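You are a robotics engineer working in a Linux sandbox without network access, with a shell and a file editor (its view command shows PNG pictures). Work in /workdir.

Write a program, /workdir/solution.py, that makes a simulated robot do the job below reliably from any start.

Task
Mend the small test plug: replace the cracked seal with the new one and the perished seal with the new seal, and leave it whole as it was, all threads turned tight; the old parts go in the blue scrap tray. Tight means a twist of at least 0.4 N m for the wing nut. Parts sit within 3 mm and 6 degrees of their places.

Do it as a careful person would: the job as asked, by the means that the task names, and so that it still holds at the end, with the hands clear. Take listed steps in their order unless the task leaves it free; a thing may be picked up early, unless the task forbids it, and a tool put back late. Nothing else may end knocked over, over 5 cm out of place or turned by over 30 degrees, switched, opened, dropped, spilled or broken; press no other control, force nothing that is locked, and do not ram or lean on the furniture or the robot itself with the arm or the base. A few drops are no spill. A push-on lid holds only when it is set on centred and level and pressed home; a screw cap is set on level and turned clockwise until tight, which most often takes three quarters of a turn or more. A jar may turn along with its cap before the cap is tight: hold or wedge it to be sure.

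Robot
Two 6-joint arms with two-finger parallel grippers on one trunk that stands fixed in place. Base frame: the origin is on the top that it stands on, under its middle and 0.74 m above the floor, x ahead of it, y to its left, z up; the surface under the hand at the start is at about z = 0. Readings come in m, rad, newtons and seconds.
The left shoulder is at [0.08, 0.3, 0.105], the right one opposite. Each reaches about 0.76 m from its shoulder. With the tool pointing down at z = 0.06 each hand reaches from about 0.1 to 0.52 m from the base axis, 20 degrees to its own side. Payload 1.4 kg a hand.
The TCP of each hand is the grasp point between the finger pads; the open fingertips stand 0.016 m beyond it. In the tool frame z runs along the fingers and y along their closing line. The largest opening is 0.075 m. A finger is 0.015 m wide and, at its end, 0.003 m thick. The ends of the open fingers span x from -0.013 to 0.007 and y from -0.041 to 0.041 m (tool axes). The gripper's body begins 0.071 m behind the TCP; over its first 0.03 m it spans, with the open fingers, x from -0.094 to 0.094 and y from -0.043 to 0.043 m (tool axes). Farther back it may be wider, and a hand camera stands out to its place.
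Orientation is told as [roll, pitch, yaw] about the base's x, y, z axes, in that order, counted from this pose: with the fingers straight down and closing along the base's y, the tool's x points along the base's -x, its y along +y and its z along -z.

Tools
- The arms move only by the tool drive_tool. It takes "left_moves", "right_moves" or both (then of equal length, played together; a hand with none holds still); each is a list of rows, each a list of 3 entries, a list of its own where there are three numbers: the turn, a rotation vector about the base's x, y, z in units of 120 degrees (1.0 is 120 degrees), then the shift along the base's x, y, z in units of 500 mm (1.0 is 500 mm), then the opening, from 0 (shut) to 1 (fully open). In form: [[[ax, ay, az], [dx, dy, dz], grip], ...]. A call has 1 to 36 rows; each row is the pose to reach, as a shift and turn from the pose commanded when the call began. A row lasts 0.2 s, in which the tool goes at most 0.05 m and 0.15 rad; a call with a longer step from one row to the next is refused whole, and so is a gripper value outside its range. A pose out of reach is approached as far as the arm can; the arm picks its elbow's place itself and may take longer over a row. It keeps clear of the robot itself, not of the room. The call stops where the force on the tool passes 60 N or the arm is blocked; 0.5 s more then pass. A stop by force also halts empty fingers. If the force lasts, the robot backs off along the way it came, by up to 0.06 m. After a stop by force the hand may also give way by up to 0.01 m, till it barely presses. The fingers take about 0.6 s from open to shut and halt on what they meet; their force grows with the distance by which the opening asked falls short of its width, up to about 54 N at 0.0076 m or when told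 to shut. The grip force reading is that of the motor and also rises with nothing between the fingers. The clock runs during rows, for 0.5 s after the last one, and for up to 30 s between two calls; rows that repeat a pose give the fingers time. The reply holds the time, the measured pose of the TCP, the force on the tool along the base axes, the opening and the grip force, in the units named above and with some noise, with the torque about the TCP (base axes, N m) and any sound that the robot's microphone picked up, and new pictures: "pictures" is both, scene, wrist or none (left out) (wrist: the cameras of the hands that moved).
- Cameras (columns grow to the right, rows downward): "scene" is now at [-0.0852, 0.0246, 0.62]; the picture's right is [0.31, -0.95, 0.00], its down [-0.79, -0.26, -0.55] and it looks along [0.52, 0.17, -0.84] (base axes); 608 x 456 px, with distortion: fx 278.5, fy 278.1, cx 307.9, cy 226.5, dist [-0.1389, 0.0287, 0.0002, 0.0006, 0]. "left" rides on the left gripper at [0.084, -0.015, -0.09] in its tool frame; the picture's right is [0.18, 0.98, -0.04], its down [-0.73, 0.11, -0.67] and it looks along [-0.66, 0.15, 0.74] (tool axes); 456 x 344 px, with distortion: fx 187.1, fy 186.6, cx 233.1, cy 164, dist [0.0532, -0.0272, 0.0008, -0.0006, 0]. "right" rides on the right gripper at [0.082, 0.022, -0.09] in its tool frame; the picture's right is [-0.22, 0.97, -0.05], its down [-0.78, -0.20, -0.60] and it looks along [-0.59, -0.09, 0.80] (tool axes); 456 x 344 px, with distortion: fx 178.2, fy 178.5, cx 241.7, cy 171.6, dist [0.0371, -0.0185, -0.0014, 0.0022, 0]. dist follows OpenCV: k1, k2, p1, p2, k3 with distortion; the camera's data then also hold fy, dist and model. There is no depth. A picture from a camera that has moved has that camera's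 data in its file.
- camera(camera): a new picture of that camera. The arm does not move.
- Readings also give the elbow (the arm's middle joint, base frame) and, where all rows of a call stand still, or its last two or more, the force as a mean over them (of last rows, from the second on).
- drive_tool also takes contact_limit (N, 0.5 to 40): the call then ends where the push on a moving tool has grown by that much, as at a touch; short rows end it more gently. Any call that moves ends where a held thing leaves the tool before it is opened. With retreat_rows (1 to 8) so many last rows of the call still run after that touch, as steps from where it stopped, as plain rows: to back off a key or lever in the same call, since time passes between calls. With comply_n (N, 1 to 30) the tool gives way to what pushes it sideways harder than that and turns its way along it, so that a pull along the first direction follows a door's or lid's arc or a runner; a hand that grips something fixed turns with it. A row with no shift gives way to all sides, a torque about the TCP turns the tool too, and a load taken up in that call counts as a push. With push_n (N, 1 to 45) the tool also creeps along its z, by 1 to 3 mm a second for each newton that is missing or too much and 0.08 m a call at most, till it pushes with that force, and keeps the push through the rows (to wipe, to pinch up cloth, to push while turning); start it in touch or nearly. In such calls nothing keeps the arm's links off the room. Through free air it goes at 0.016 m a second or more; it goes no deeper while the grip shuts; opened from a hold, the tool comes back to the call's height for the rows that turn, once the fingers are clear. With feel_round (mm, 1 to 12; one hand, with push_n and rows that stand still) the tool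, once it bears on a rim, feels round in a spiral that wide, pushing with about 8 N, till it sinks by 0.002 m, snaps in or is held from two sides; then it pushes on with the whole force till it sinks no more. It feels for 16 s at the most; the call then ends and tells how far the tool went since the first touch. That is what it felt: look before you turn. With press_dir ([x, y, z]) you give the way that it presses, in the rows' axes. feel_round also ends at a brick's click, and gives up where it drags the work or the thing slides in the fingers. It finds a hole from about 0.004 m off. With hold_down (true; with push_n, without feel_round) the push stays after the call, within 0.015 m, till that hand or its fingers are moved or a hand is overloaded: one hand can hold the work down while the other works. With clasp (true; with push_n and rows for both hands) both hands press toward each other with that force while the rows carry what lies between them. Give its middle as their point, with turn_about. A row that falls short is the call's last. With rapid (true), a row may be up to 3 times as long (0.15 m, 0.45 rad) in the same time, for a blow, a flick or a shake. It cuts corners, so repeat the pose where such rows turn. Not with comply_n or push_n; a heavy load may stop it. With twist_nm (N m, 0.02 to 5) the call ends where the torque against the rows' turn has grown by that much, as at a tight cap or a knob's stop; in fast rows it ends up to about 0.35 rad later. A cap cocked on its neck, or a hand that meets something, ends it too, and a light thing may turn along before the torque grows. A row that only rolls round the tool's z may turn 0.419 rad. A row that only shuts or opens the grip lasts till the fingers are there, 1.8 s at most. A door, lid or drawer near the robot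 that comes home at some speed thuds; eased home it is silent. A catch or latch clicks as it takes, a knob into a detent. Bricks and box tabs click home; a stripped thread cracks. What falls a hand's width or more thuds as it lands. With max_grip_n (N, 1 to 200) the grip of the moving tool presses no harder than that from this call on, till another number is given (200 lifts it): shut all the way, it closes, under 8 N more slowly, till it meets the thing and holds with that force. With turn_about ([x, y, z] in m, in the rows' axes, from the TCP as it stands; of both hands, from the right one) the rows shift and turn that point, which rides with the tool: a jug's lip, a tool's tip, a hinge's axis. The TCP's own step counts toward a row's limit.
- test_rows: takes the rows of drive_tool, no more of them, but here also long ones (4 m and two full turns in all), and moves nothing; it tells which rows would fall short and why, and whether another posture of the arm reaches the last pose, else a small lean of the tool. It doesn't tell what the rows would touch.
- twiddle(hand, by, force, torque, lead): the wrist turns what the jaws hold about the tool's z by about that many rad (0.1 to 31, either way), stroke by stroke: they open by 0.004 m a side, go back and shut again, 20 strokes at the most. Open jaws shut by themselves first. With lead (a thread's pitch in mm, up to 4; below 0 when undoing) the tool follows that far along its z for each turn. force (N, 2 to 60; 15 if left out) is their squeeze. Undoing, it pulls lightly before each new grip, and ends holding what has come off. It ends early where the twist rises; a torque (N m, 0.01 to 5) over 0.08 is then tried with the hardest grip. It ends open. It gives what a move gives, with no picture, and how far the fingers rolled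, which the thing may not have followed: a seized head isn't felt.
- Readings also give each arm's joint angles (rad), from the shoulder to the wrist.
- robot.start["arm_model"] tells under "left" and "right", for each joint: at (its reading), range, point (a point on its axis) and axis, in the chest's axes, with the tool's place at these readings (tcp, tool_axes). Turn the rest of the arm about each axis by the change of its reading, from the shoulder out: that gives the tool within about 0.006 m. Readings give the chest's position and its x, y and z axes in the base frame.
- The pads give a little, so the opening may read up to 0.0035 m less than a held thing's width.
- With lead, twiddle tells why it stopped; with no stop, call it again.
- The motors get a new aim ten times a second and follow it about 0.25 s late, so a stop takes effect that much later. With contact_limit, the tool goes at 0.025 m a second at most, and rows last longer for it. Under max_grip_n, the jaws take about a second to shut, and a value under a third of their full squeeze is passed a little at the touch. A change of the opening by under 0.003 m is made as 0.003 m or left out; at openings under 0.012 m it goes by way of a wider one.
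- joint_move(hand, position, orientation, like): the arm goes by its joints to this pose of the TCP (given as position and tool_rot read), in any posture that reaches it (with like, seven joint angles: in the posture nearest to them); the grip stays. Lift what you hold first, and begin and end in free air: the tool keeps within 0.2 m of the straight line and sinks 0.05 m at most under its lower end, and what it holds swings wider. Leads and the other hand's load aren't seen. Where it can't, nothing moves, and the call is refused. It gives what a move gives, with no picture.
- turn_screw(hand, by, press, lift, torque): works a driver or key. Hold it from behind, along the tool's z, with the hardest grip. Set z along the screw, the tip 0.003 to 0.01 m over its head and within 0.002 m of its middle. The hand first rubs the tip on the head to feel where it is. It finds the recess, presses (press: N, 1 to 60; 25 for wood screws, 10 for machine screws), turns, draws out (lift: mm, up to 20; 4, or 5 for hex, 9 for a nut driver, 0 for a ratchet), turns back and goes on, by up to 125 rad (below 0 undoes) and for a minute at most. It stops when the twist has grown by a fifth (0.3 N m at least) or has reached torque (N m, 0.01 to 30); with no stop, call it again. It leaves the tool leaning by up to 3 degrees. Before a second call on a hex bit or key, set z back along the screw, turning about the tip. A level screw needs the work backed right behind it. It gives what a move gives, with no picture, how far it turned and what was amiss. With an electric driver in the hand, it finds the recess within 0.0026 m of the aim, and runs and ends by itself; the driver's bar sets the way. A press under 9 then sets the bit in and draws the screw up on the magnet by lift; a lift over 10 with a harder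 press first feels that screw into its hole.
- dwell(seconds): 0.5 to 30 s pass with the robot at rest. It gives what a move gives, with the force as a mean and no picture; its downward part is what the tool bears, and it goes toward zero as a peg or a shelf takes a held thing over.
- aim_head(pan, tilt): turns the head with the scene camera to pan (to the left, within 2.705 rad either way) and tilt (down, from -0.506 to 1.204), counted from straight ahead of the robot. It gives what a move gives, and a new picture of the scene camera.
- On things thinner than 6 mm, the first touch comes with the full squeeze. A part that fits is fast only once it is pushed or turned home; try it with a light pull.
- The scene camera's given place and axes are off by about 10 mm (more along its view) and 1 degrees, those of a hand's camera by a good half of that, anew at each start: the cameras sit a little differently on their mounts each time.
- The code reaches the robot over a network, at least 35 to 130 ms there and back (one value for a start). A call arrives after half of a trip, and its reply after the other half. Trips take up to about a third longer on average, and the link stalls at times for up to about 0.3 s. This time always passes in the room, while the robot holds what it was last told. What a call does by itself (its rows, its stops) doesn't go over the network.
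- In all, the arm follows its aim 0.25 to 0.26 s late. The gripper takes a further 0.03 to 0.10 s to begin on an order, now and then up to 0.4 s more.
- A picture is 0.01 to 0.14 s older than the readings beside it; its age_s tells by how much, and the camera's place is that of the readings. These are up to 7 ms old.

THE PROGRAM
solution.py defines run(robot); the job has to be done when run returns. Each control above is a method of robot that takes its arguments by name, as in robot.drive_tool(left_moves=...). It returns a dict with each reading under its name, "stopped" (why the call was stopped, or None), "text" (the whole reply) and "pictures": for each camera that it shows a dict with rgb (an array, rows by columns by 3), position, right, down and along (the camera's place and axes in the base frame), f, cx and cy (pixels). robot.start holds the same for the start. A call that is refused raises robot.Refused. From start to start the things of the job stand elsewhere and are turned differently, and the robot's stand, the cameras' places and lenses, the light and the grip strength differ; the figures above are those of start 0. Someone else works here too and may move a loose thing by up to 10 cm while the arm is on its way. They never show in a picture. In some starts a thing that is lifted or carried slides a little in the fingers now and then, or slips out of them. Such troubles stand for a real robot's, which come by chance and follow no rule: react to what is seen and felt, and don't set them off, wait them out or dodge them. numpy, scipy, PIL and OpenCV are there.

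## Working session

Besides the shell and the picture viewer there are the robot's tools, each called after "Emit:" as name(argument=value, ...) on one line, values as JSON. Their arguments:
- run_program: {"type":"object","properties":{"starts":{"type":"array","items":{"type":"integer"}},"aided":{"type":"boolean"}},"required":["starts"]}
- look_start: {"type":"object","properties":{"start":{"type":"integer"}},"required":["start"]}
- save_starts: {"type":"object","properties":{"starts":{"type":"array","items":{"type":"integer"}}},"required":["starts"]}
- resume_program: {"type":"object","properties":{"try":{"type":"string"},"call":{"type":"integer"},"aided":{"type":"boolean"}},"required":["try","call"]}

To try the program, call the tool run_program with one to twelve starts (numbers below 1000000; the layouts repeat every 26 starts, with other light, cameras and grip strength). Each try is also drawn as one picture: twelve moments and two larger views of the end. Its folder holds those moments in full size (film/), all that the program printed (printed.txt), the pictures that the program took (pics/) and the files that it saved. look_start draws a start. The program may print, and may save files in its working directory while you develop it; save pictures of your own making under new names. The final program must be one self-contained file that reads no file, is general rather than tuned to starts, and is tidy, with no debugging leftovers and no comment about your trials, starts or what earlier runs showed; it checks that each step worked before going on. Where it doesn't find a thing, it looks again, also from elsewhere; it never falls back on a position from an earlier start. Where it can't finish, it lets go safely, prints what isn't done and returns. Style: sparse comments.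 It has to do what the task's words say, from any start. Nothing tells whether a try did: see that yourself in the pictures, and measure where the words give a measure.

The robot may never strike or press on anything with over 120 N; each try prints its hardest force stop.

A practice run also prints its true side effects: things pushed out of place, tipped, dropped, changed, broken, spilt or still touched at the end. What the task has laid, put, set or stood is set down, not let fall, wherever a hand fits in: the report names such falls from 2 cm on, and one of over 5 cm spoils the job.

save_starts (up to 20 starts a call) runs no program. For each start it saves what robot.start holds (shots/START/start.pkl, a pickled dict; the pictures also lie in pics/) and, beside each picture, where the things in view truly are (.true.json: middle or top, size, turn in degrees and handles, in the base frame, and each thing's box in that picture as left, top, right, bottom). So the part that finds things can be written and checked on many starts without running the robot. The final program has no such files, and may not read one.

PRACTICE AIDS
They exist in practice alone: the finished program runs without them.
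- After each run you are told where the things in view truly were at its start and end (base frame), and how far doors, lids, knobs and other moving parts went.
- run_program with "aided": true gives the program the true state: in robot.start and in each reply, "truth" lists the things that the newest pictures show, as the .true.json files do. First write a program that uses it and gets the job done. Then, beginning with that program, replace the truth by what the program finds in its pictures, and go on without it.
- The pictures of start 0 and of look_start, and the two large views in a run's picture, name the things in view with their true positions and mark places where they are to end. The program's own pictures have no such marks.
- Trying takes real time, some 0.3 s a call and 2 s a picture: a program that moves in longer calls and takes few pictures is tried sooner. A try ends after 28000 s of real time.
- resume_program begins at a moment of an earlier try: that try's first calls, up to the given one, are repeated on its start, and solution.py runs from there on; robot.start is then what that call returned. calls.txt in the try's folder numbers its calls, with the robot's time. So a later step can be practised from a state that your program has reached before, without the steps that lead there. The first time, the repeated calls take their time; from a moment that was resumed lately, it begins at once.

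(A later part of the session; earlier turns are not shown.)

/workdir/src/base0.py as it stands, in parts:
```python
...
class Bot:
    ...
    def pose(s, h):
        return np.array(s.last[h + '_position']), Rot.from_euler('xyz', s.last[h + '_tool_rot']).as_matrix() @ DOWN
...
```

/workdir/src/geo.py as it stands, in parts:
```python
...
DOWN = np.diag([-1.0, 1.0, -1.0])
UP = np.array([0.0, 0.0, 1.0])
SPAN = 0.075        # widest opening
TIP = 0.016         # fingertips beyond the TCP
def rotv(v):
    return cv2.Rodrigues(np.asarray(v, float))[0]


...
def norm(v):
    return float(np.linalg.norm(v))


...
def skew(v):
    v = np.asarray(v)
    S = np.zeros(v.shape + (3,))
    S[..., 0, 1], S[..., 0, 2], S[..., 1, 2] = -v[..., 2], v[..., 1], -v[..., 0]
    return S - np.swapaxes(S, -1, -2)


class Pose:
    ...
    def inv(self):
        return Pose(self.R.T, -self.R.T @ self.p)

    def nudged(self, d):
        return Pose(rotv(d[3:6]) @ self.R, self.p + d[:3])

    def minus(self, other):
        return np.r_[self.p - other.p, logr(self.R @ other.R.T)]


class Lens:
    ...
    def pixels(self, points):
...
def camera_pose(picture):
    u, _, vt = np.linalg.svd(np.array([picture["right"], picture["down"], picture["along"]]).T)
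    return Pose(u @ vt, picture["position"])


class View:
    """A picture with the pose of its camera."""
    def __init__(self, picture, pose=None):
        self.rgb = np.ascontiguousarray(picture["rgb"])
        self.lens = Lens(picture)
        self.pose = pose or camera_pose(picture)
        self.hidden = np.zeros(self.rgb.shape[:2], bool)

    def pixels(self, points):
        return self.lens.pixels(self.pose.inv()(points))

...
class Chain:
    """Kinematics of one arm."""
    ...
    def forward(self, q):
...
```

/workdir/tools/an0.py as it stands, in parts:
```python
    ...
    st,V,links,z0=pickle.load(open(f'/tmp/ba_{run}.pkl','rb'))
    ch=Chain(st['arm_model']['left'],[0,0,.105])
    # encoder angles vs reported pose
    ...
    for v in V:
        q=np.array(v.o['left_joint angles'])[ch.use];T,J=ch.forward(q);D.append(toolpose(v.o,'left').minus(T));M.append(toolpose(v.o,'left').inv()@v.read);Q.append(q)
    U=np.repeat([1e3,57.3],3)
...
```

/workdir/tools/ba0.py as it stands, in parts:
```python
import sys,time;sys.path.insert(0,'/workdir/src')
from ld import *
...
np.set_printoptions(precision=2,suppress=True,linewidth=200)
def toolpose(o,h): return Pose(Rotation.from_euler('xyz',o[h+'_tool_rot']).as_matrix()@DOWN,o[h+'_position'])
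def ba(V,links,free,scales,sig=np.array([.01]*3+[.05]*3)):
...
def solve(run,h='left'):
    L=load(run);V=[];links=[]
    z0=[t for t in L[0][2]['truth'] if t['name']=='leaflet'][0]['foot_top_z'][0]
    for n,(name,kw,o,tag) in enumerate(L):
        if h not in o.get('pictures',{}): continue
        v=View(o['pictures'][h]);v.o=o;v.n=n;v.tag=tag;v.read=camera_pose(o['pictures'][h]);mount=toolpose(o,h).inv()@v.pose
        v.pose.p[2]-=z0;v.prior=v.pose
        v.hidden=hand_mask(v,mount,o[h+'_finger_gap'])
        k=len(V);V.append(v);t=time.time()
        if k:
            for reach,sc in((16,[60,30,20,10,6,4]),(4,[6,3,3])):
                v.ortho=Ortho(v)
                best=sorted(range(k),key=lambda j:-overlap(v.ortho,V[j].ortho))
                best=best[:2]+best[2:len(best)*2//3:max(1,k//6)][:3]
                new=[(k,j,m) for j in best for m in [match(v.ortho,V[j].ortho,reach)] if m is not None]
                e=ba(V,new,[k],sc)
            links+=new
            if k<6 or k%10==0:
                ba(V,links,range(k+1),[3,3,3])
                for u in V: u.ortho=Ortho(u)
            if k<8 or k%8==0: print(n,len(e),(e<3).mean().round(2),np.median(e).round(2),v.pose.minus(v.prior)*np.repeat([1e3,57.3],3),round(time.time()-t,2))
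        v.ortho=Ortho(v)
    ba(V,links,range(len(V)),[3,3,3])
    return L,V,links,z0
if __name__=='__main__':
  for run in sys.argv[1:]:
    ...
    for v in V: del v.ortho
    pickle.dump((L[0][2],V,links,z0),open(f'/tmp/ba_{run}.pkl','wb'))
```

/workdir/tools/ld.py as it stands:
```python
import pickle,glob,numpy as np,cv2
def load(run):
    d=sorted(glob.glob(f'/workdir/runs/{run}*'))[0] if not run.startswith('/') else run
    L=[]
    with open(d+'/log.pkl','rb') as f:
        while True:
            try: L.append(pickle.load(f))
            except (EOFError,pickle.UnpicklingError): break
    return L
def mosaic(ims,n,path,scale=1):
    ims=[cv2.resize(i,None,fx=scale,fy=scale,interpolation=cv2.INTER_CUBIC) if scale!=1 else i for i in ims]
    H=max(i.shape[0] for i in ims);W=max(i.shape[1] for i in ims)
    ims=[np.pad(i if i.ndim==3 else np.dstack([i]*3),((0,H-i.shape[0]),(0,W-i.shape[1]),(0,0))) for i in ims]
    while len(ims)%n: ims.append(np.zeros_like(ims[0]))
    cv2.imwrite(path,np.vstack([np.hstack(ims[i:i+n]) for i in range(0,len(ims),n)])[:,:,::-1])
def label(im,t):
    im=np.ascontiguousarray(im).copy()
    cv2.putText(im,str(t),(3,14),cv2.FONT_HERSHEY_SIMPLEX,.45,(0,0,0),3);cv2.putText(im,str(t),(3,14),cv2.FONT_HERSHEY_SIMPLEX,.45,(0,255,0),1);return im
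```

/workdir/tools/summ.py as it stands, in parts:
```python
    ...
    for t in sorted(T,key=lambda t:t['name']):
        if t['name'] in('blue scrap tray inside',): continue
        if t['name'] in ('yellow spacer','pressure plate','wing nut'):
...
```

View /workdir/view/a.png

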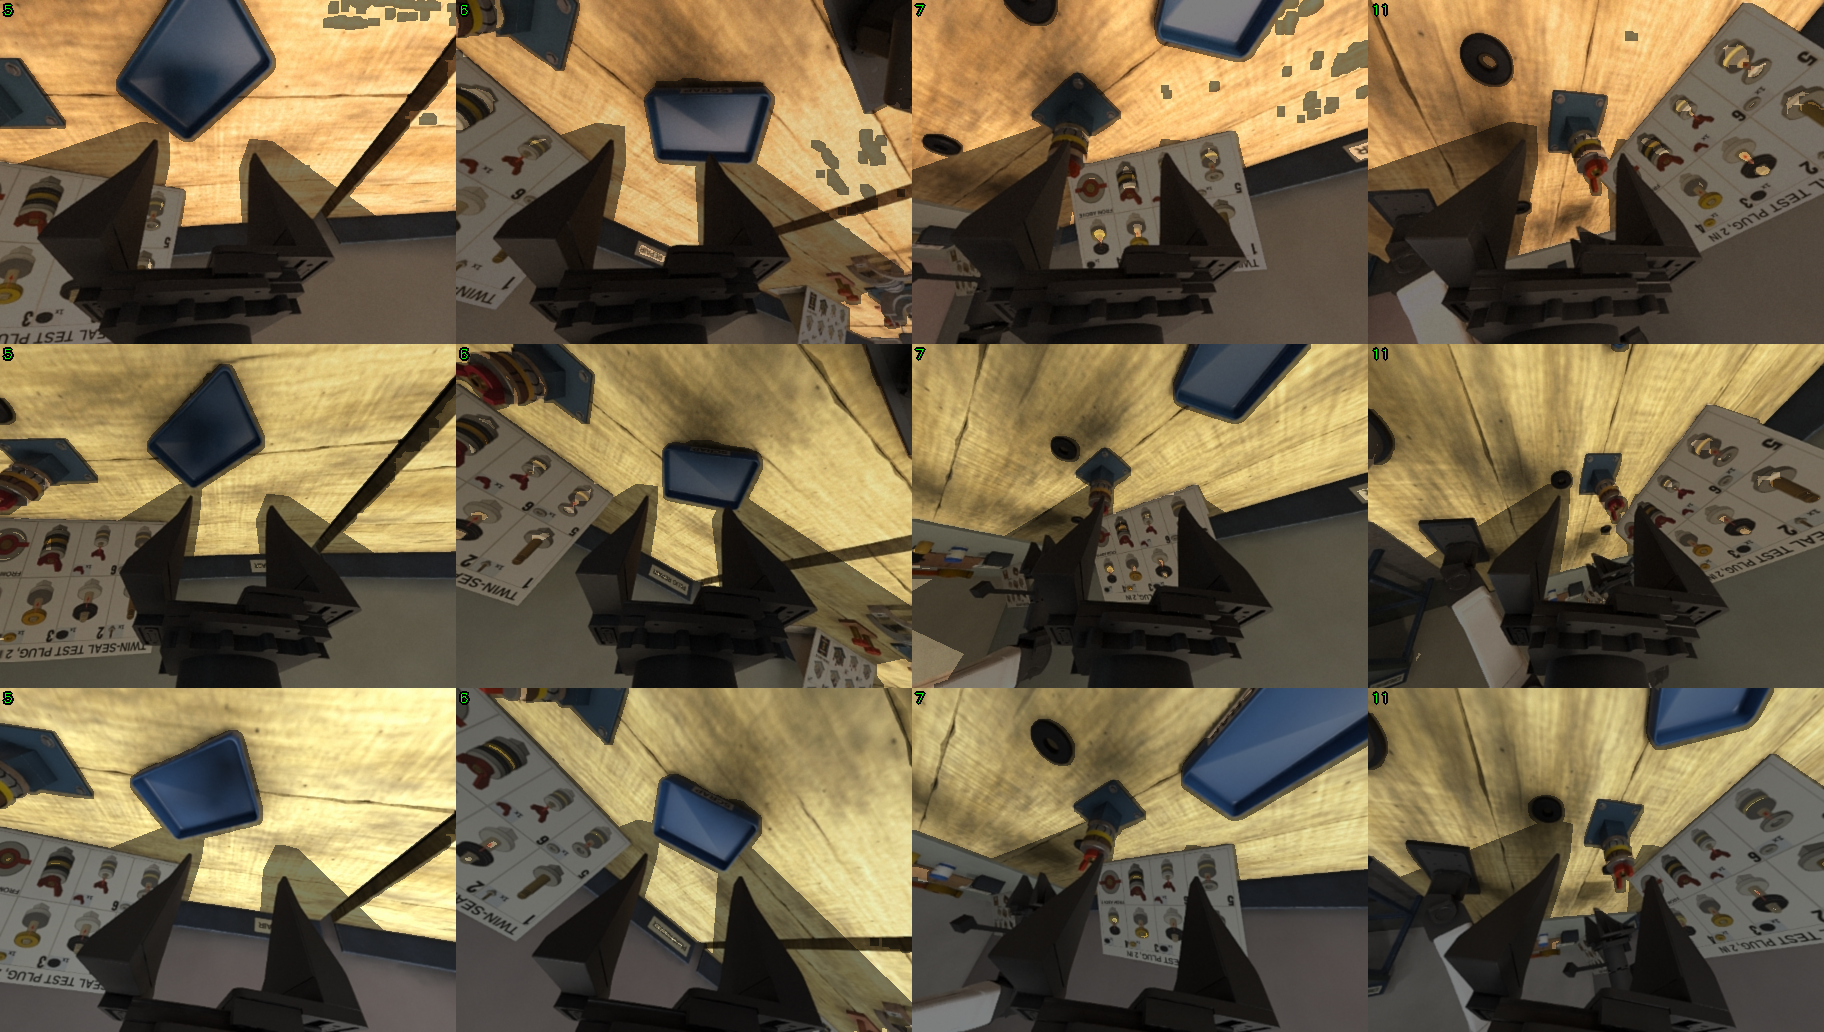

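```bash
cd /workdir/tools; cat > an2.py <<'E'
from ba0 import *
U=np.repeat([1e3,57.3],3)
def topview(v,c,z,half,cell=.0005):
    g=np.arange(-half,half,cell);X=np.dstack(list(np.meshgrid(g+c[0],g+c[1]))+[np.full((len(g),)*2,z)])
    px=v.pixels(X).astype(np.float32)
    return cv2.remap(v.rgb,px,None,cv2.INTER_LINEAR),cv2.remap((~v.hidden).astype(np.uint8),px,None,cv2.INTER_NEAREST),g
for run in sys.argv[1:]:
    st,V,links,z0=pickle.load(open(f'/tmp/ba_{run}.pkl','rb'))
    ch=Chain(st['arm_model']['left'],[0,0,.105])
    pts=[]
    for t in st['truth']:
        if t['name'] not in('new seal','blue scrap tray'): continue
        c=np.array(t['centre']);C=[]
        for v in V:
            seal=t['name']=='new seal'
            im,ok,g=topview(v,c,c[2]-z0,.055 if seal else .14,.0005 if seal else .001)
            f=im.astype(float)
            m=(f.sum(2)<.55*np.median(f.sum(2))) if seal else f[...,2]>f[...,0]*.9
            m=ndimage.binary_opening(ndimage.binary_fill_holes(m&(ok>0)),iterations=4);l,n=ndimage.label(m);k=l[len(g)//2,len(g)//2]
            if not k or norm(v.pose.p[:2]-c[:2])>v.pose.p[2]*(1.3 if seal else .7): continue
            m=l==k
            if not ok[ndimage.binary_dilation(m,iterations=2)].all(): continue
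            y,x=np.nonzero(m);C.append([g[x].mean()+c[0],g[y].mean()+c[1]])
        if len(C)>1: pts.append((c[:2],np.median(C,0)));print(t['name'],len(C),(np.median(C,0)-c[:2])*1e3,np.std(C,0)*1e3)
    for i in range(len(pts)):
        for j in range(i): print('  true scale %',round(100*(norm(pts[i][0]-pts[j][0])/norm(pts[i][1]-pts[j][1])-1),2),round(norm(pts[i][0]-pts[j][0]),2))
    Q=[];M=[]
    for v in V:
        M.append(toolpose(v.o,'left').inv()@v.read);Q.append(np.array(v.o['left_joint angles'])[ch.use])
    m0=M[0].nudged(np.mean([m.minus(M[0]) for m in M],0))
    for i,v in enumerate(V):
        for _ in range(2):
            T,J=ch.forward(Q[i]);Q[i]=Q[i]+np.linalg.solve(J,(v.read@m0.inv()).minus(T))
    Q=np.array(Q);S=np.sign(Q-np.roll(Q,1,0))
    G=np.array([[0,np.sin(q[1]),np.sin(q[1]+q[2]),np.sin(q[1]+q[2]+q[3]),0,0] for q in Q])
    def errs(x):
        out=[];X=m0.nudged(x[:6]).inv()
        for v,q,s,g in zip(V[5:40],Q[5:40],S[5:40],G[5:40]):
            Rw=rotv([x[17],x[18],x[8]])
            Tw=Pose(Rw@v.pose.R,Rw@(v.pose.p-[.25,.15,0])*(1+x[9])+[.25+x[6],.15+x[7],z0+x[10]])@X
            T,J=ch.forward(q+x[11:17]+x[19:25]*s+x[25:31]*(q-Q.mean(0)));out.append(np.linalg.solve(J,Tw.minus(T)))
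        return np.array(out)
    for name,tilt,play,gain,zs in(('base',1e-6,1e-6,1e-6,.0005),('play',1e-6,.01,1e-6,.0005),('play z',1e-6,.01,1e-6,.05),('tilt',.03,.01,1e-6,.05),('gain',1e-6,.01,.03,.05),('all',.03,.01,.03,.05)):
        sig=np.array([.005]*3+[.01]*3+[1,1,1,1,zs]+[.02]*6+[tilt]*2+[play]*6+[gain]*6)
        r=optimize.least_squares(lambda x:np.r_[errs(x).ravel()/.002,x/sig],np.zeros(31),x_scale=np.minimum(sig,.01))
        x=r.x;E=errs(x);sd=np.sqrt(np.diag(np.linalg.inv(r.jac.T@r.jac)))
        print(name,' mount',x[:6]*U,'z',round(x[10]*1e3,1),'scale%',round(x[9]*100,2),round(sd[9]*100,2),'off',x[11:17]*57.3,'tilt',x[17:19]*57.3,'\n     play',x[19:25]*57.3,'gain',x[25:]*100,'resid',E.std(0)*57.3)
E
python3 an2.py 004_start7 004_start12 004_start22
```

```text
new seal 31 [ 1.37 12.74] [0.26 0.16]
blue scrap tray 3 [ 2.41 -0.62] [0.37 0.56]
  true scale % 4.38 0.32
base  mount [  0.39  -0.33 -10.9    0.23   0.45   0.05] z 2.0 scale% 3.87 0.08 off [ 0.   -0.21 -0.1   0.31  2.66 -0.17] tilt [0. 0.] 
     play [-0.  0. -0. -0. -0. -0.] gain [ 0.  0. -0. -0. -0.  0.] resid [0.18 0.08 0.13 0.08 0.21 0.09]
play  mount [  0.3   -0.3  -10.88   0.23   0.45   0.04] z 2.1 scale% 3.73 0.1 off [ 0.   -0.24 -0.03  0.27  2.67 -0.14] tilt [0. 0.] 
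     play [-0.11 -0.01 -0.04 -0.05 -0.05 -0.04] gain [ 0. -0. -0. -0.  0.  0.] resid [0.14 0.08 0.13 0.07 0.2  0.08]
play z  mount [  0.12  -0.26 -12.42   0.21   0.45   0.07] z 4.7 scale% 3.44 0.11 off [ 0.   -0.31 -0.03  0.34  2.64 -0.24] tilt [0. 0.] 
     play [-0.11 -0.02 -0.06 -0.06 -0.05 -0.05] gain [ 0. -0. -0. -0.  0.  0.] resid [0.13 0.1  0.11 0.07 0.19 0.08]
tilt  mount [  0.48  -0.13 -10.51   0.14   0.3    0.02] z -0.5 scale% 3.76 0.11 off [ 0.    0.15  0.24  0.42  2.35 -0.08] tilt [0.13 0.74] 
     play [-0.12 -0.   -0.05 -0.06 -0.07 -0.06] gain [-0.  0. -0.  0. -0.  0.] resid [0.1  0.07 0.06 0.07 0.1  0.06]
gain  mount [ -0.58  -0.16 -12.56   0.21   0.42   0.06] z 6.2 scale% 2.79 0.19 off [ 0.   -0.62  0.36  0.26  2.65 -0.2 ] tilt [0. 0.] 
     play [-0.13 -0.01 -0.04 -0.03 -0.05 -0.07] gain [ 0.28 -0.87 -1.29 -1.5   0.33  0.1 ] resid [0.11 0.08 0.09 0.06 0.19 0.07]
all  mount [  0.45  -0.09 -10.55   0.13   0.32   0.02] z -1.6 scale% 3.81 0.21 off [ 0.    0.23  0.43  0.27  2.32 -0.08] tilt [0.18 0.85] 
     play [-0.12 -0.03 -0.02 -0.07 -0.04 -0.07] gain [-0.17  0.41 -0.38  0.13 -1.58  0.11] resid [0.1  0.06 0.06 0.07 0.08 0.06]
new seal 28 [-0.76 -6.52] [0.27 0.5 ]
blue scrap tray 2 [24.56  0.19] [0.16 4.43]
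  true scale % -5.7 0.28
base  mount [ 3.83 -5.94  6.85 -0.11  0.99 -0.38] z 1.4 scale% -4.14 0.07 off [ 0.   -0.34  0.37 -1.25  0.94  2.17] tilt [-0.  0.] 
     play [-0. -0. -0. -0. -0. -0.] gain [ 0. -0. -0. -0. -0.  0.] resid [0.22 0.09 0.16 0.09 0.21 0.09]
play  mount [ 3.57 -5.89  7.07 -0.11  0.99 -0.38] z 1.6 scale% -4.35 0.09 off [ 0.   -0.43  0.49 -1.28  0.94  2.2 ] tilt [-0.  0.] 
     play [-0.14 -0.03 -0.07 -0.04 -0.01 -0.02] gain [ 0. -0. -0. -0. -0.  0.] resid [0.16 0.09 0.16 0.09 0.21 0.08]
play z  mount [ 3.41 -5.86  5.75 -0.12  0.99 -0.37] z 3.6 scale% -4.56 0.1 off [ 0.   -0.47  0.49 -1.24  0.92  2.13] tilt [-0.  0.] 
     play [-0.14 -0.04 -0.09 -0.04 -0.02 -0.03] gain [ 0. -0. -0. -0. -0.  0.] resid [0.15 0.11 0.15 0.09 0.2  0.09]
tilt  mount [ 3.82 -5.67  8.05 -0.19  0.83 -0.42] z -2.3 scale% -4.2 0.1 off [ 0.    0.02  0.82 -1.2   0.41  2.31] tilt [-0.    0.91] 
     play [-0.14 -0.03 -0.06 -0.05 -0.07 -0.04] gain [ 0.  0. -0.  0. -0.  0.] resid [0.08 0.06 0.07 0.08 0.1  0.06]
gain  mount [ 2.78 -5.8   5.35 -0.12  0.98 -0.38] z 5.3 scale% -5.2 0.18 off [ 0.   -0.84  0.91 -1.33  0.93  2.17] tilt [-0.  0.] 
     play [-0.17 -0.02 -0.07 -0.02 -0.01 -0.05] gain [ 0.56 -1.11 -1.33 -1.58 -0.04  0.04] resid [0.12 0.08 0.12 0.08 0.2  0.08]
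all  mount [ 3.94 -5.65  8.07 -0.19  0.85 -0.42] z -3.8 scale% -4.07 0.2 off [ 0.    0.13  0.99 -1.34  0.39  2.32] tilt [0.05 1.03] 
     play [-0.14 -0.05 -0.04 -0.06 -0.05 -0.05] gain [-0.08  0.53 -0.23  0.27 -1.66  0.06] resid [0.08 0.05 0.06 0.08 0.07 0.06]
new seal 7 [ 7.41 -1.2 ] [0.24 0.25]
new seal 3 [8.52 1.57] [0.01 0.07]
blue scrap tray 3 [ 8.12 -4.83] [0.6  3.28]
  true scale % -0.49 0.2
  true scale % 1.47 0.25
  true scale % 1.41 0.34
base  mount [-0.18 -3.16  2.06  0.25  0.14  0.28] z 2.7 scale% -1.15 0.08 off [-0.    0.06 -0.39  0.68  0.29 -0.75] tilt [-0.  0.] 
     play [-0.  0. -0. -0. -0. -0.] gain [ 0.  0. -0.  0. -0.  0.] resid [0.2  0.1  0.18 0.1  0.19 0.11]
play  mount [-0.18 -3.18  1.87  0.26  0.16  0.27] z 2.8 scale% -1.24 0.1 off [-0.    0.04 -0.31  0.6   0.3  -0.72] tilt [-0.  0.] 
     play [-0.1  -0.   -0.03 -0.03 -0.07 -0.04] gain [ 0.  0. -0.  0.  0.  0.] resid [0.17 0.1  0.18 0.09 0.18 0.1 ]
play z  mount [-0.38 -3.18 -0.59  0.24  0.16  0.3 ] z 6.3 scale% -1.6 0.1 off [-0.   -0.03 -0.29  0.65  0.26 -0.84] tilt [-0.  0.] 
     play [-0.1  -0.01 -0.05 -0.04 -0.08 -0.05] gain [ 0. -0. -0. -0.  0.  0.] resid [0.16 0.11 0.15 0.09 0.16 0.1 ]
tilt  mount [-0.13 -2.97  1.28  0.19  0.05  0.26] z 2.0 scale% -1.34 0.11 off [-0.    0.26 -0.01  0.66 -0.27 -0.71] tilt [-0.18  0.72] 
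     play [-0.09 -0.01 -0.05 -0.05 -0.09 -0.07] gain [-0.  0. -0.  0. -0.  0.] resid [0.12 0.08 0.08 0.09 0.1  0.07]
gain  mount [-0.85 -3.16 -0.8   0.25  0.14  0.29] z 7.5 scale% -2.11 0.18 off [-0.   -0.35  0.1   0.58  0.27 -0.81] tilt [-0.  0.] 
     play [-0.12  0.   -0.02 -0.03 -0.09 -0.06] gain [ 0.46 -0.87 -1.3  -0.86  0.42  0.01] resid [0.15 0.09 0.13 0.09 0.17 0.09]
all  mount [ 0.02 -2.93  1.45  0.18  0.06  0.26] z 0.3 scale% -1.14 0.2 off [-0.    0.39  0.13  0.54 -0.31 -0.7 ] tilt [-0.15  0.84] 
     play [-0.09 -0.03 -0.02 -0.06 -0.08 -0.07] gain [-0.1   0.57 -0.18  0.73 -0.97  0.05] resid [0.12 0.08 0.08 0.09 0.09 0.07]
```

```bash
cd /workdir/tools; python3 - <<'E'
from ba0 import *
ims=[]
for run in ('004_start1','004_start7','004_start12','004_start22'):
    st,V,links,z0=pickle.load(open(f'/tmp/ba_{run}.pkl','rb'))
    m=np.percentile([v.rgb for v in V[5:40]],80,axis=0)/255
    ims.append((m**.6*255).astype(np.uint8))
mosaic(ims,2,'/workdir/view/a.png',2)
E
```

```text
(no output)
```

View /workdir/view/a.png

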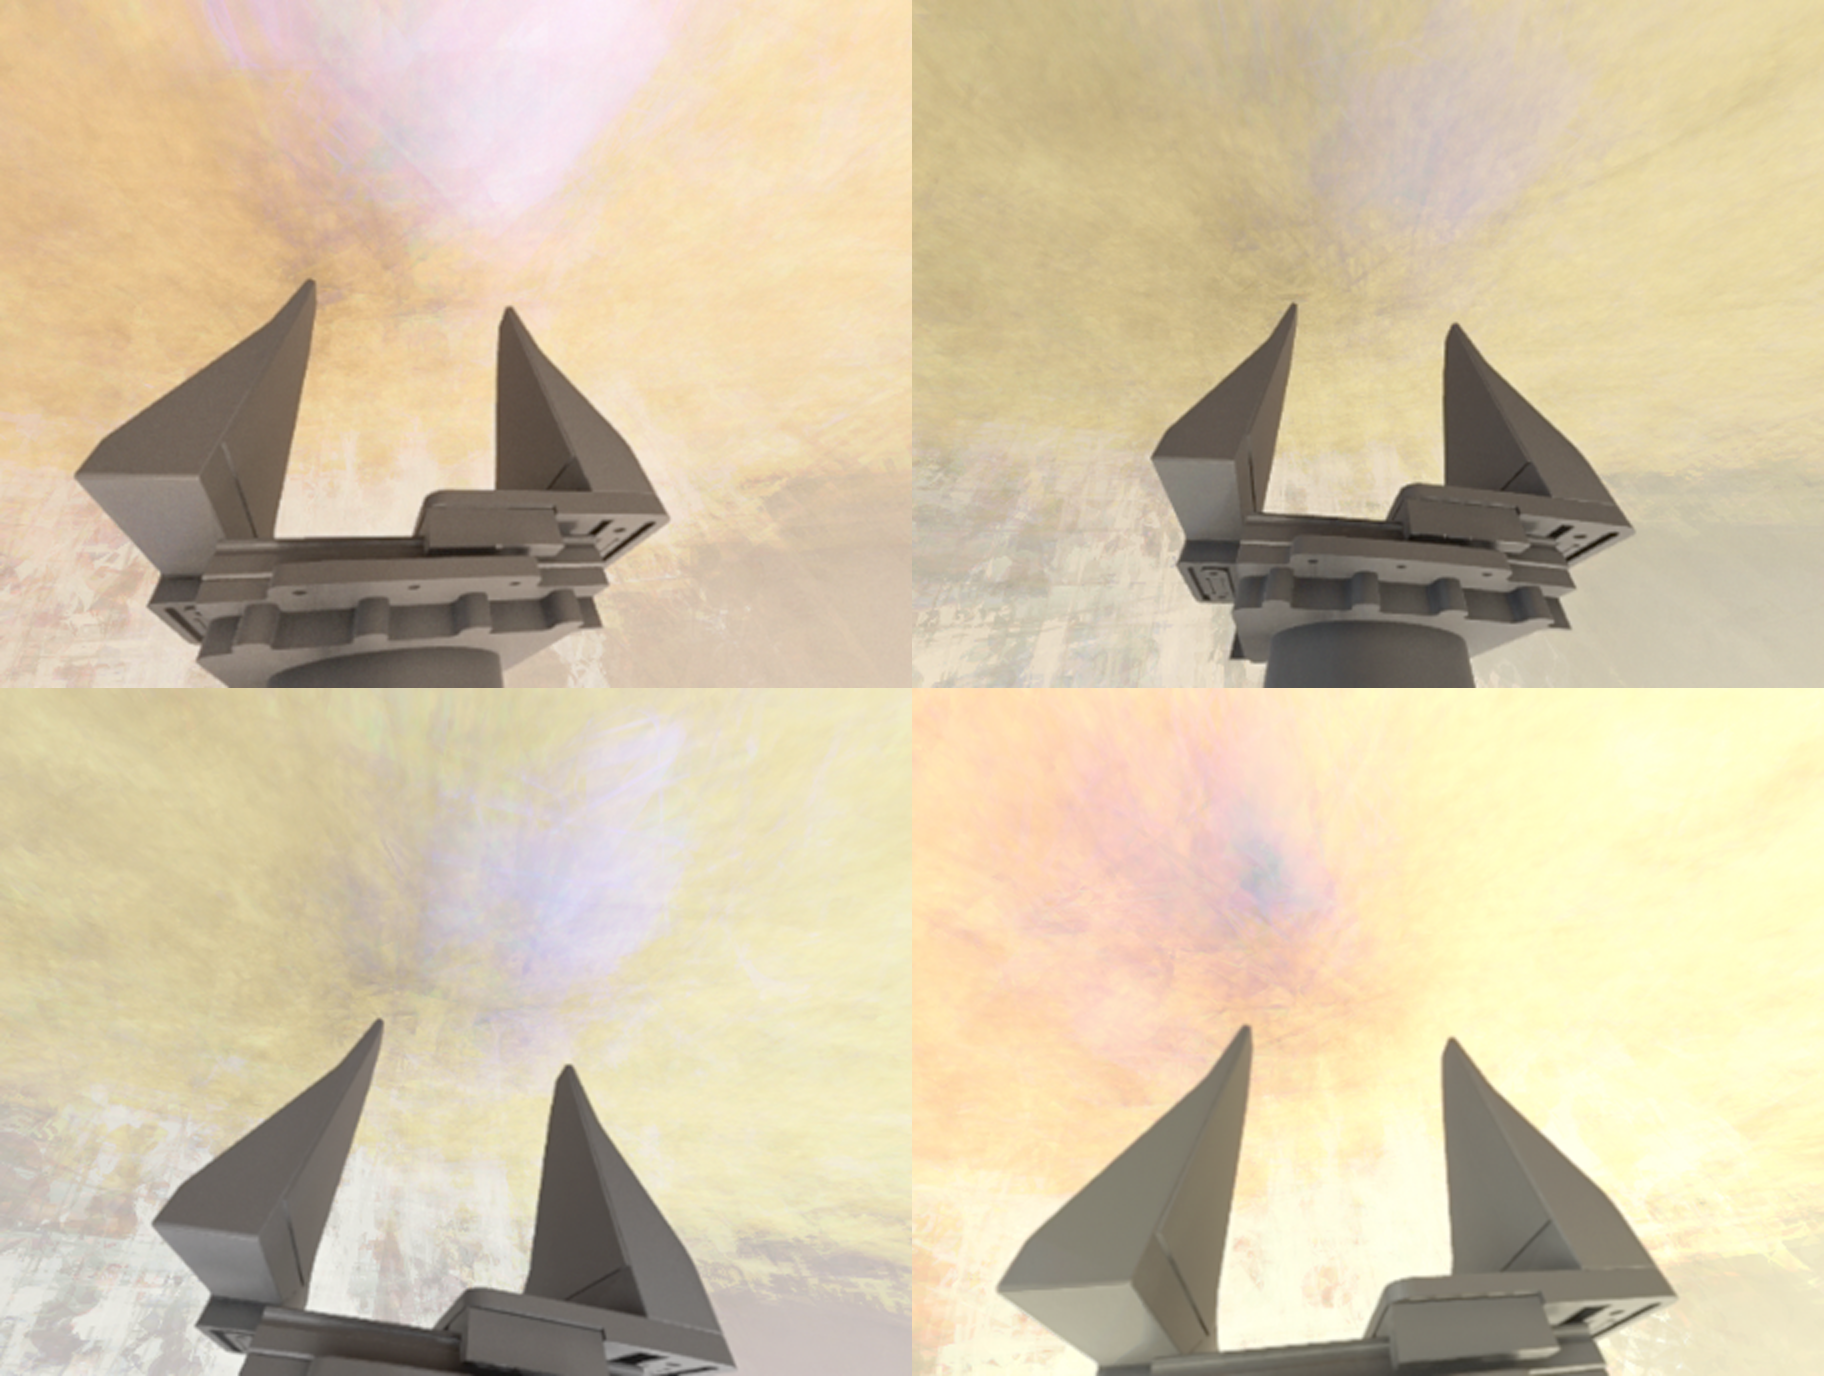

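```bash
cd /workdir; cat > src/survey.py <<'E'
from geo import *


CELL = 0.00125
APEX = np.array([0.0, 0.0015, 0.0155])      # outline tip of a finger, y from its pad


def blur(image, sigma):
    return cv2.GaussianBlur(image, (0, 0), sigma)


def hull_mask(shape, pixels):
    mask = np.zeros(shape[:2], np.uint8)
    cv2.fillConvexPoly(mask, cv2.convexHull(np.clip(pixels, -3000, 3000).round().astype(np.int32)), 1)
    return mask > 0


def box(xs, ys, zs):
    return np.array([[x, y, z] for x in xs for y in ys for z in zs], float)


def hand_mask(view, mount, gap, margin):
    solids = [box((-0.09, 0.0), (-0.06, 0.06), (-0.066, -0.12))]
    for side in (-1, 1):
        end = box((-0.012, 0.001 + margin), (-margin, 0.003 + margin), (TIP + margin,))
        pad = box((-0.016, 0.008 + margin), (-margin, 0.007 + margin), (0.0,))
        root = box((-0.045, 0.012 + margin), (-margin, 0.03 + margin), (-0.07,))
        solids.append((np.vstack([end, pad, root]) + [0, gap / 2, 0]) * [1, side, 1])
    return np.any([hull_mask(view.rgb.shape, view.lens.pixels(mount.inv()(s))) for s in solids], 0)


def tones(rgb, sigma):
    """Log brightness, red over green and green over blue."""
    L = np.log(blur(rgb.astype(np.float32), sigma) + 6)
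    return np.dstack([L.mean(2), L[..., 0] - L[..., 1], L[..., 1] - L[..., 2]])


def wood_tone(view, tone):
    v, u = np.mgrid[0:tone.shape[0]:4, 0:tone.shape[1]:4]
    d = view.lens.rays(np.dstack([u, v])) @ view.pose.R.T
    sample = tone[v, u]
    below = (d[..., 2] < -0.65 * np.linalg.norm(d, axis=2)) & ~view.hidden[v, u]
    warm = below & (sample[..., 1] + sample[..., 2] > 0.2)
    return np.median(sample[warm] if warm.sum() > 50 else sample.reshape(-1, 3), 0)


def wood_mask(view):
    tone = tones(view.rgb, 1.2)
    light, red, green = wood_tone(view, tone)
    warmth = (tone[..., 1] + tone[..., 2]) / max(red + green, 0.1)
    glare = tone[..., 0] > 5.3
    mask = (np.abs(tone[..., 1] - red) < 0.2) & (warmth > 0.55) & (warmth < 2.0) | glare & (warmth > 0.3)
    mask &= (tone[..., 0] > light - 1.0) & ~view.hidden
    mask = cv2.morphologyEx(mask.astype(np.uint8), cv2.MORPH_CLOSE, np.ones((5, 5)))
    return cv2.erode(mask, np.ones((5, 5)))


class Grain:
    """The wood grain of one picture, as seen from straight above."""

    def __init__(self, view):
        if view.wood is None:
            view.wood = wood_mask(view)
        self.pose = view.pose
        radius = np.clip(2.0 * self.pose.p[2], 0.1, 0.36)
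        self.origin = np.floor((self.pose.p[:2] - radius) / CELL).astype(int)
        n = int(2 * radius / CELL) // 4 * 4
        steps = np.arange(0, n, 4) + 1.5
        x, y = np.meshgrid(steps + self.origin[0], steps + self.origin[1])
        pixels = np.clip(view.pixels(np.dstack([x, y, 0 * x]) * CELL), -1e4, 1e4)
        pixels = cv2.resize(pixels.astype(np.float32), (n, n))
        disc = cv2.circle(np.zeros((n, n), np.float32), (n // 2, n // 2), n // 2 - 3, 1, -1)
        self.mask = mask = cv2.remap(view.wood, pixels, None, cv2.INTER_NEAREST) * disc
        grey = np.log(blur(view.rgb.astype(np.float32).mean(2), 0.5) + 10)
        grey = cv2.remap(grey, pixels, None, cv2.INTER_LINEAR, borderMode=cv2.BORDER_REPLICATE)

        def mean(image, sigma):
            return blur(image * mask, sigma) / (blur(mask, sigma) + 1e-6)

        band = (mean(grey, 0.9) - mean(grey, 4)) * mask
        self.image = band / np.sqrt(mean(band * band, 5) + 1e-4)
        self.cover = cv2.blur(mask, (29, 29))

    def rays(self, cells):
        points = self.pose.inv()(np.c_[cells * CELL, np.zeros(len(cells))])
        return points / points[:, 2:]

    def overlap(self, other):
        lo = np.maximum(self.origin, other.origin)
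        hi = np.minimum(self.origin + len(self.mask), other.origin + len(other.mask))
        if (hi <= lo).any():
            return 0.0
        a, b = (g.mask[lo[1] - g.origin[1]:hi[1] - g.origin[1]:4, lo[0] - g.origin[0]:hi[0] - g.origin[0]:4]
                for g in (self, other))
        return float((a * b).sum())

    def match(self, other, reach, half=14, stride=16):
        """Rays to the same patches in both pictures, and the weight of each pair."""
        found, wide = [], half + reach
        for y in range(half, len(self.mask) - half, stride):
            for x in range(half, len(self.mask) - half, stride):
                u, v = self.origin - other.origin + (x, y)
                if (self.cover[y, x] < 0.75 or min(u, v) < wide or max(u, v) >= len(other.mask) - wide
                        or other.cover[v, u] < 0.65):
                    continue
                score = cv2.matchTemplate(other.image[v - wide:v + wide + 1, u - wide:u + wide + 1],
                                          self.image[y - half:y + half + 1, x - half:x + half + 1],
                                          cv2.TM_CCORR_NORMED)
                _, best, _, (i, j) = cv2.minMaxLoc(score)
                if best < 0.5 or min(i, j) == 0 or max(i, j) == 2 * reach:
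                    continue
                n = score[j - 1:j + 2, i - 1:i + 2].astype(float)
                mixed = (n[0, 2] + n[2, 0] - n[2, 2] - n[0, 0]) / 4
                curve = np.array([[2 * best - n[1, 0] - n[1, 2], mixed], [mixed, 2 * best - n[0, 1] - n[2, 1]]])
                if np.linalg.det(curve) < 1e-4:
                    continue
                fine = np.linalg.solve(curve, np.array([n[1, 2] - n[1, 0], n[2, 1] - n[0, 1]]) / 2)
                if np.abs(fine).max() < 1.2:
                    cell = self.origin + (x, y)
                    weight = np.linalg.cholesky(curve * 30 * best / (1.05 - best)).T
                    found.append((cell, cell + (i - reach, j - reach) + fine, weight))
        if not found:
            return None
        here, there, weight = map(np.array, zip(*found))
        rays = other.rays(there)
        stretch = np.stack([(other.rays(there + e) - rays)[:, :2] for e in np.eye(2)], 2)
        return self.rays(here), rays, weight @ np.linalg.inv(stretch)


def transfer(a, b, rays_a, rays_b, weight):
    """Misfit of bench points carried from camera a to camera b, and its derivatives."""
    d = rays_a @ a.R.T
    d = d / d[:, 2:]
    X = a.p - d * a.p[2]
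    seen = (X - b.p) @ b.R
    uv = seen[:, :2] / seen[:, 2:]
    P = np.concatenate([np.broadcast_to(np.eye(2), (len(X), 2, 2)), -uv[:, :, None]], 2) / seen[:, 2, None, None]
    G = weight @ P @ b.R.T
    M = G @ (np.eye(3) - d[:, :, None] * UP)
    misfit = (weight @ (uv - rays_b[:, :2])[:, :, None])[:, :, 0]
    return misfit, np.concatenate([M, -M @ skew(X - a.p)], 2), np.concatenate([-G, G @ skew(X - b.p)], 2)


class Survey:
    """Learns where one hand truly is from the grain that its camera sees. The bench top is z = 0.

    Unknowns: camera mount (6), joint offsets (6), height of the base (1) and its lean (2).
    """

    SPREAD = np.array([0.006] * 3 + [0.01] * 3 + [0.002, 0.01, 0.015, 0.04, 0.04, 0.04] + [0.008, 0.005, 0.005])
    USUAL = np.r_[np.zeros(14), 0.012]
    SLACK = np.radians([0.13, 0.1, 0.1, 0.1, 0.12, 0.1])

    def __init__(self, chain, mount):
        self.chain, self.given_mount = chain, mount
        self.x = self.USUAL.copy()
        self.views, self.links, self.tips = [], [], []
        self.settled = False

    @property
    def mount(self):
        return self.given_mount.nudged(self.x[:6])

    @property
    def base(self):
        R, foot = rotv([*self.x[13:], 0.0]), np.r_[self.chain.foot, 0.0]
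        return Pose(R, foot - R @ foot + UP * self.x[12])

    def tool(self, q):
        return self.base @ self.chain.forward(q + self.x[6:12])[0]

    def _kinematic(self, view):
        base = self.base
        tool, J = self.chain.forward(view.q + self.x[6:12])
        tool = base @ tool
        camera = tool @ self.mount
        J = np.kron(np.eye(2), base.R) @ J
        J[:3] -= skew(camera.p - tool.p) @ J[3:]
        lean = np.vstack([-skew(camera.p - np.r_[self.chain.foot, 0.0]), np.eye(3)])[:, :2]
        W = np.linalg.inv(J) / self.SLACK[:, None] * (1.0 if view.free else 0.1)
        Jx = np.hstack([np.kron(np.eye(2), tool.R), J, np.eye(6)[:, 2:3], lean])
        return W @ view.pose.minus(camera), W, -W @ Jx

    def _tip_misfit(self, x):
        back = self.given_mount.nudged(x[:6]).inv()
        return np.concatenate([self.views[0].lens.pixels(back(point)) - pixel for point, pixel in self.tips]) / 0.4

    def _adjust(self, views, links, scales, calibrate):
        slot = {id(v): slice(15 + 6 * i, 21 + 6 * i) for i, v in enumerate(views)}
        own = slice(0, 15)
        agreed = 0
        for scale in scales:
            H, g = np.zeros((15 + 6 * len(views),) * 2), np.zeros(15 + 6 * len(views))

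            def add(misfit, *blocks):
                for rows, A in blocks:
                    g[rows] += A.T @ misfit
                    for columns, B in blocks:
                        H[rows, columns] += A.T @ B

            add((self.x - self.USUAL) / self.SPREAD * calibrate, (own, np.diag(1 / self.SPREAD)))
            if self.tips and calibrate:
                misfit = self._tip_misfit(self.x)
                add(misfit, (own, np.array([self._tip_misfit(self.x + 1e-5 * e) - misfit for e in np.eye(15)]).T / 1e-5))
            for view in views:
                misfit, Jv, Jx = self._kinematic(view)
                w = (1 + misfit @ misfit / 30) ** -0.25
                add(w * misfit, (slot[id(view)], w * Jv), (own, w * Jx * calibrate))
            agreed = 0
            for a, b, pairs in links:
                misfit, Ja, Jb = transfer(a.pose, b.pose, *pairs)
                error = np.linalg.norm(misfit, axis=1)
                agreed += (error < 2.5).sum() * (a is views[-1])
                w = 0.6 / (1 + (error / scale) ** 2)
                add((misfit * w[:, None]).ravel(), *[(slot[id(v)], (J * w[:, None, None]).reshape(-1, 6))
                                                     for v, J in ((a, Ja), (b, Jb)) if id(v) in slot])
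            step = -np.linalg.solve(H, g)
            self.x = self.x + step[own]
            for view in views:
                view.pose = view.pose.nudged(step[slot[id(view)]])
        return agreed

    def _link(self, view, reach):
        view.grain = Grain(view)
        nearest = sorted(self.views, key=lambda other: -view.grain.overlap(other.grain))[:4]
        pairs = [(other, view.grain.match(other.grain, reach)) for other in nearest]
        return [(view, other, found) for other, found in pairs if found]

    def place(self, view):
        """Sets the pose of a new view; until settled, it also refines the arm's geometry."""
        view.pose = guess = self.tool(view.q) @ self.mount
        if self.settled:
            links = self._link(view, 5 if view.free else 9)
            view.agreed = self._adjust([view], links, (10, 6, 3, 3), False)
            if view.agreed < max(25, 0.5 * sum(len(link[2][0]) for link in links)):
                view.pose, view.agreed = guess, 0
            view.grain = None
            return
        for reach, scales in ((14, (40, 20, 10, 6)), (4, (5, 3, 3))):
            links = self._link(view, reach)
            if links:
                self._adjust([view], links, scales, False)
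                view.agreed = self._adjust(self.views + [view], self.links + links, scales, True)
            for other in self.views + [view]:
                if np.abs(other.pose.minus(other.grain.pose) / np.repeat([0.002, 0.005], 3)).max() > 1:
                    other.grain = Grain(other)
        self.views.append(view)
        self.links += links

    def find_tips(self):
        """Ties the camera to the open fingers, which stand still in all pictures."""
        views = [v for v in self.views if v.gap > SPAN - 0.001]
        lens, back = views[0].lens, self.mount.inv()
        stack = np.percentile([v.rgb.mean(2) for v in views], 75, axis=0).astype(np.float32)
        self.tips = []
        for side in (-1, 1):
            point = (APEX + [0, SPAN / 2, 0]) * [1, side, 1]
            tip, root = lens.pixels(back(np.array([point, point + [0.0, side * 0.003, -0.025]])))
            along = (tip - root) / norm(tip - root)
            a, b = np.meshgrid(np.arange(-22, 22, 0.2), np.arange(-22, 22, 0.2), indexing="ij")
            pixels = tip + a[..., None] * along + b[..., None] * [-along[1], along[0]]
            patch = cv2.remap(stack, pixels.astype(np.float32), None, cv2.INTER_CUBIC)
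            dark, near = np.percentile(patch, 3), a > -99
            for _ in range(2):
                labels, _ = ndimage.label(patch < (dark + np.percentile(patch[near], 65)) / 2)
                if not labels[0].any():
                    return False
                finger = labels == np.bincount(labels[0][labels[0] > 0]).argmax()
                end = finger & (a > a[finger].max() - 1.5)
                near = np.hypot(a - a[end].mean(), b - b[end].mean()) < 6
            self.tips.append((point, tip + a[end].max() * along + b[end].mean() * np.array([-along[1], along[0]])))
        return True

    def settle(self):
        if not self.find_tips() or np.abs(self._tip_misfit(self.x)).max() > 25:
            self.tips = []
        self._adjust(self.views, self.links, (3, 3, 3), True)
        for view in self.views:
            view.grain = Grain(view)
        self.settled = True
E
python3 - <<'E'
s=open('/workdir/src/geo.py').read()
s=s.replace("""        self.hidden = np.zeros(self.rgb.shape[:2], bool)
""","""        self.hidden = np.zeros(self.rgb.shape[:2], bool)
        self.wood = self.grain = self.q = self.gap = None
        self.free, self.agreed = True, 0
""")
open('/workdir/src/geo.py','w').write(s)
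E
cat > tools/rp.py <<'E'
import sys,time;sys.path.insert(0,'/workdir/src')
from ld import *
from survey import *
np.set_printoptions(precision=2,suppress=True,linewidth=200)
U=np.repeat([1e3,57.3],3);UX=np.r_[U,[57.3]*6,1e3,57.3,57.3]
def toolpose(o,h): return Pose(Rotation.from_euler('xyz',o[h+'_tool_rot']).as_matrix()@DOWN,o[h+'_position'])
def replay(run,h='left',use=None,nset=99,verbose=False):
    L=load(run);st=L[0][2]
    S=Survey(Chain(st['arm_model'][h],[0,0,.105]),toolpose(st,h).inv()@camera_pose(st['pictures'][h]));V={}
    for n,(name,kw,o,tag) in enumerate(L):
        if h not in o.get('pictures',{}) or (use is not None and n not in use): continue
        v=View(o['pictures'][h]);v.q=np.array(o[h+'_joint angles'])[S.chain.use];v.gap=o[h+'_finger_gap'];v.tag=tag;v.o=o
        v.hidden=hand_mask(v,S.mount,v.gap,.0015 if S.settled else .006);t=time.time();g=S.tool(v.q)@S.mount
        S.place(v);V[n]=v
        if verbose: print(n,v.agreed,v.pose.minus(g)*U,round(time.time()-t,2))
        if len(V)==nset: S.settle()
    return L,S,V
def scene_thing(st,name): return [t for t in st['truth'] if t['name']==name]
if __name__=='__main__':
    for run in sys.argv[1:]:
        L,S,V=replay(run,use=[1,6,7,8,9,10,12,16,17,21,22,23,28,29,37] if run[:3]=='004' else [0,1,8,10,12,14,16,18,20,21,22],verbose=run==sys.argv[1])
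        print(run,S.x*UX,scene_thing(L[0][2],'leaflet')[0]['foot_top_z'][0])
        S.find_tips();m=S.mount;r=[m.R@S.views[0].lens.rays(px) for _,px in S.tips]
        # both tips share x and z
        A=np.c_[-r[0],r[1]];t=np.linalg.lstsq(A,[0,.078,0],rcond=None)[0]
        print('   tips',(m.p+t[0]*r[0])*1e3,(m.p+t[1]*r[1])*1e3)
E
cd tools; python3 rp.py 004_start1 004_start7 004_start12 004_start22 003
```

```text
1 0 [0. 0. 0. 0. 0. 0.] 0.07
6 111 [-10.16   6.8    5.58   2.42   2.91  -0.99] 0.19
7 225 [-7.34  1.23 -0.33  0.96 -0.11  0.47] 0.29
8 360 [-0.14  0.28  0.34  0.1  -0.16 -0.12] 0.33
9 379 [-0.46 -0.19 -0.35  0.21 -0.01  0.1 ] 0.35
10 426 [-0.56 -0.19 -1.79 -0.28  0.21 -0.07] 0.46
12 417 [-0.76 -0.7  -0.36  0.22 -0.07 -0.22] 0.44
16 462 [-1.28  0.74  0.25  0.43 -0.09 -0.07] 0.45
17 444 [-1.43 -0.95 -0.17 -0.11 -0.36 -0.39] 0.46
21 455 [ 0.34  0.59 -1.53  0.07  0.01 -0.02] 0.46
22 513 [ 0.43 -0.12  0.1  -0.06 -0.21 -0.12] 0.55
23 318 [ 0.27 -0.22  0.92  0.08 -0.29 -0.11] 0.36
28 356 [ 0.6   0.83  0.3  -0.17 -0.09  0.25] 0.43
29 354 [ 0.54 -0.7  -0.64 -0.23 -0.15 -0.15] 0.4
37 314 [ 0.65 -0.77 -0.63 -0.02 -0.39 -0.22] 0.41
004_start1 [ 0.89 -1.01 -9.95 -0.27  0.02  0.07 -0.    0.35  0.36  3.85  0.89 -0.76 -5.92  0.06 -0.81] 0.0
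   tips [  3.4  -39.22  16.2 ] [ 2.75 38.78 15.79]
004_start7 [  0.29  -0.29 -10.53   0.17   0.21   0.02  -0.     0.18   0.2    0.46   2.38  -0.21   7.32  -0.15  -0.7 ] -0.01
   tips [  2.76 -38.58  18.31] [ 1.93 39.4  17.75]
004_start12 [ 4.37 -4.76  8.21 -0.26  0.74 -0.08 -0.    0.09  0.58 -1.15  0.51  2.71  9.18 -0.05 -0.76] -0.009
   tips [  3.45 -39.17  18.08] [ 3.17 38.83 17.85]
004_start22 [-0.08 -3.22  1.11  0.14  0.06  0.12 -0.    0.26 -0.08  0.54 -0.15 -0.89  2.65  0.11 -0.55] -0.006
   tips [  3.5  -39.29  16.25] [ 3.48 38.71 16.24]
003 [-0.93  2.22 -1.99 -0.35 -0.25  0.08 -0.    0.42 -0.01 -1.04  0.23 -2.01 -1.16  0.2  -0.54] 0.0
   tips [  4.05 -39.26  16.34] [ 3.72 38.74 16.11]
```

```bash
cd /workdir/tools; sed -i 's/USUAL = np.r_\[np.zeros(14), 0.012\]/USUAL = np.r_[np.zeros(14), -0.013]/; s/APEX = np.array(\[0.0, 0.0015, 0.0155\])/APEX = np.array([0.003, 0.0015, 0.016])/' ../src/survey.py; python3 rp.py 003 004_start1 004_start7 004_start12 004_start22 | tail -10; cat > an3.py <<'E'
from rp import *
L,S,V=replay('003',use=[0,1,8,10,12,14,16,18,20,21,22],nset=11)
print(S.x*UX,S._tip_misfit(S.x))
for v in V.values(): v.grain=None
pickle.dump((S,V),open('/tmp/v003.pkl','wb'))
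def topview(v,c,z,half,cell=.0002):
    g=np.arange(-half,half,cell);X=np.dstack(list(np.meshgrid(g+c[0],g+c[1]))+[np.full((len(g),)*2,z)])
    return cv2.remap(v.rgb,v.pixels(X).astype(np.float32),None,cv2.INTER_CUBIC)
mosaic([topview(V[i],[.318,.148],.13,.04) for i in (8,10,12,14,16,18,20,21)],4,'../view/a.png')
E
python3 an3.py
```

```text
003 [-0.76  2.21 -2.26 -0.36 -0.29  0.08  0.    0.72  0.07 -1.04  0.16 -2.02 -1.11  0.1  -0.91] 0.0
   tips [  4.12 -39.26  16.05] [ 3.79 38.74 15.81]
004_start1 [ 0.93 -0.96 -9.54 -0.28 -0.02  0.06 -0.    0.45  0.41  3.89  0.81 -0.74 -5.52  0.04 -0.99] 0.0
   tips [  3.28 -39.12  16.59] [ 2.66 38.87 16.2 ]
004_start7 [  0.38  -0.25 -10.07   0.16   0.17   0.01  -0.     0.29   0.23   0.51   2.31  -0.18   7.85  -0.18  -0.87] -0.01
   tips [  2.69 -38.52  18.82] [ 1.81 39.47 18.22]
004_start12 [ 4.39 -4.72  8.66 -0.27  0.71 -0.08 -0.    0.17  0.63 -1.13  0.43  2.73  9.68 -0.07 -0.92] -0.009
   tips [  3.31 -39.09  18.63] [ 3.07 38.91 18.42]
004_start22 [-0.03 -3.16  1.34  0.13  0.02  0.11 -0.    0.38 -0.03  0.57 -0.23 -0.85  2.91  0.08 -0.73] -0.006
   tips [  3.49 -39.18  16.33] [ 3.4  38.82 16.27]
[-1.09  2.14 -2.73 -0.39 -0.33 -0.02  0.    0.72 -0.05 -0.91  0.15 -2.14 -2.36  0.1  -0.89] [ 1.05  1.11 -0.6  -0.26]
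```

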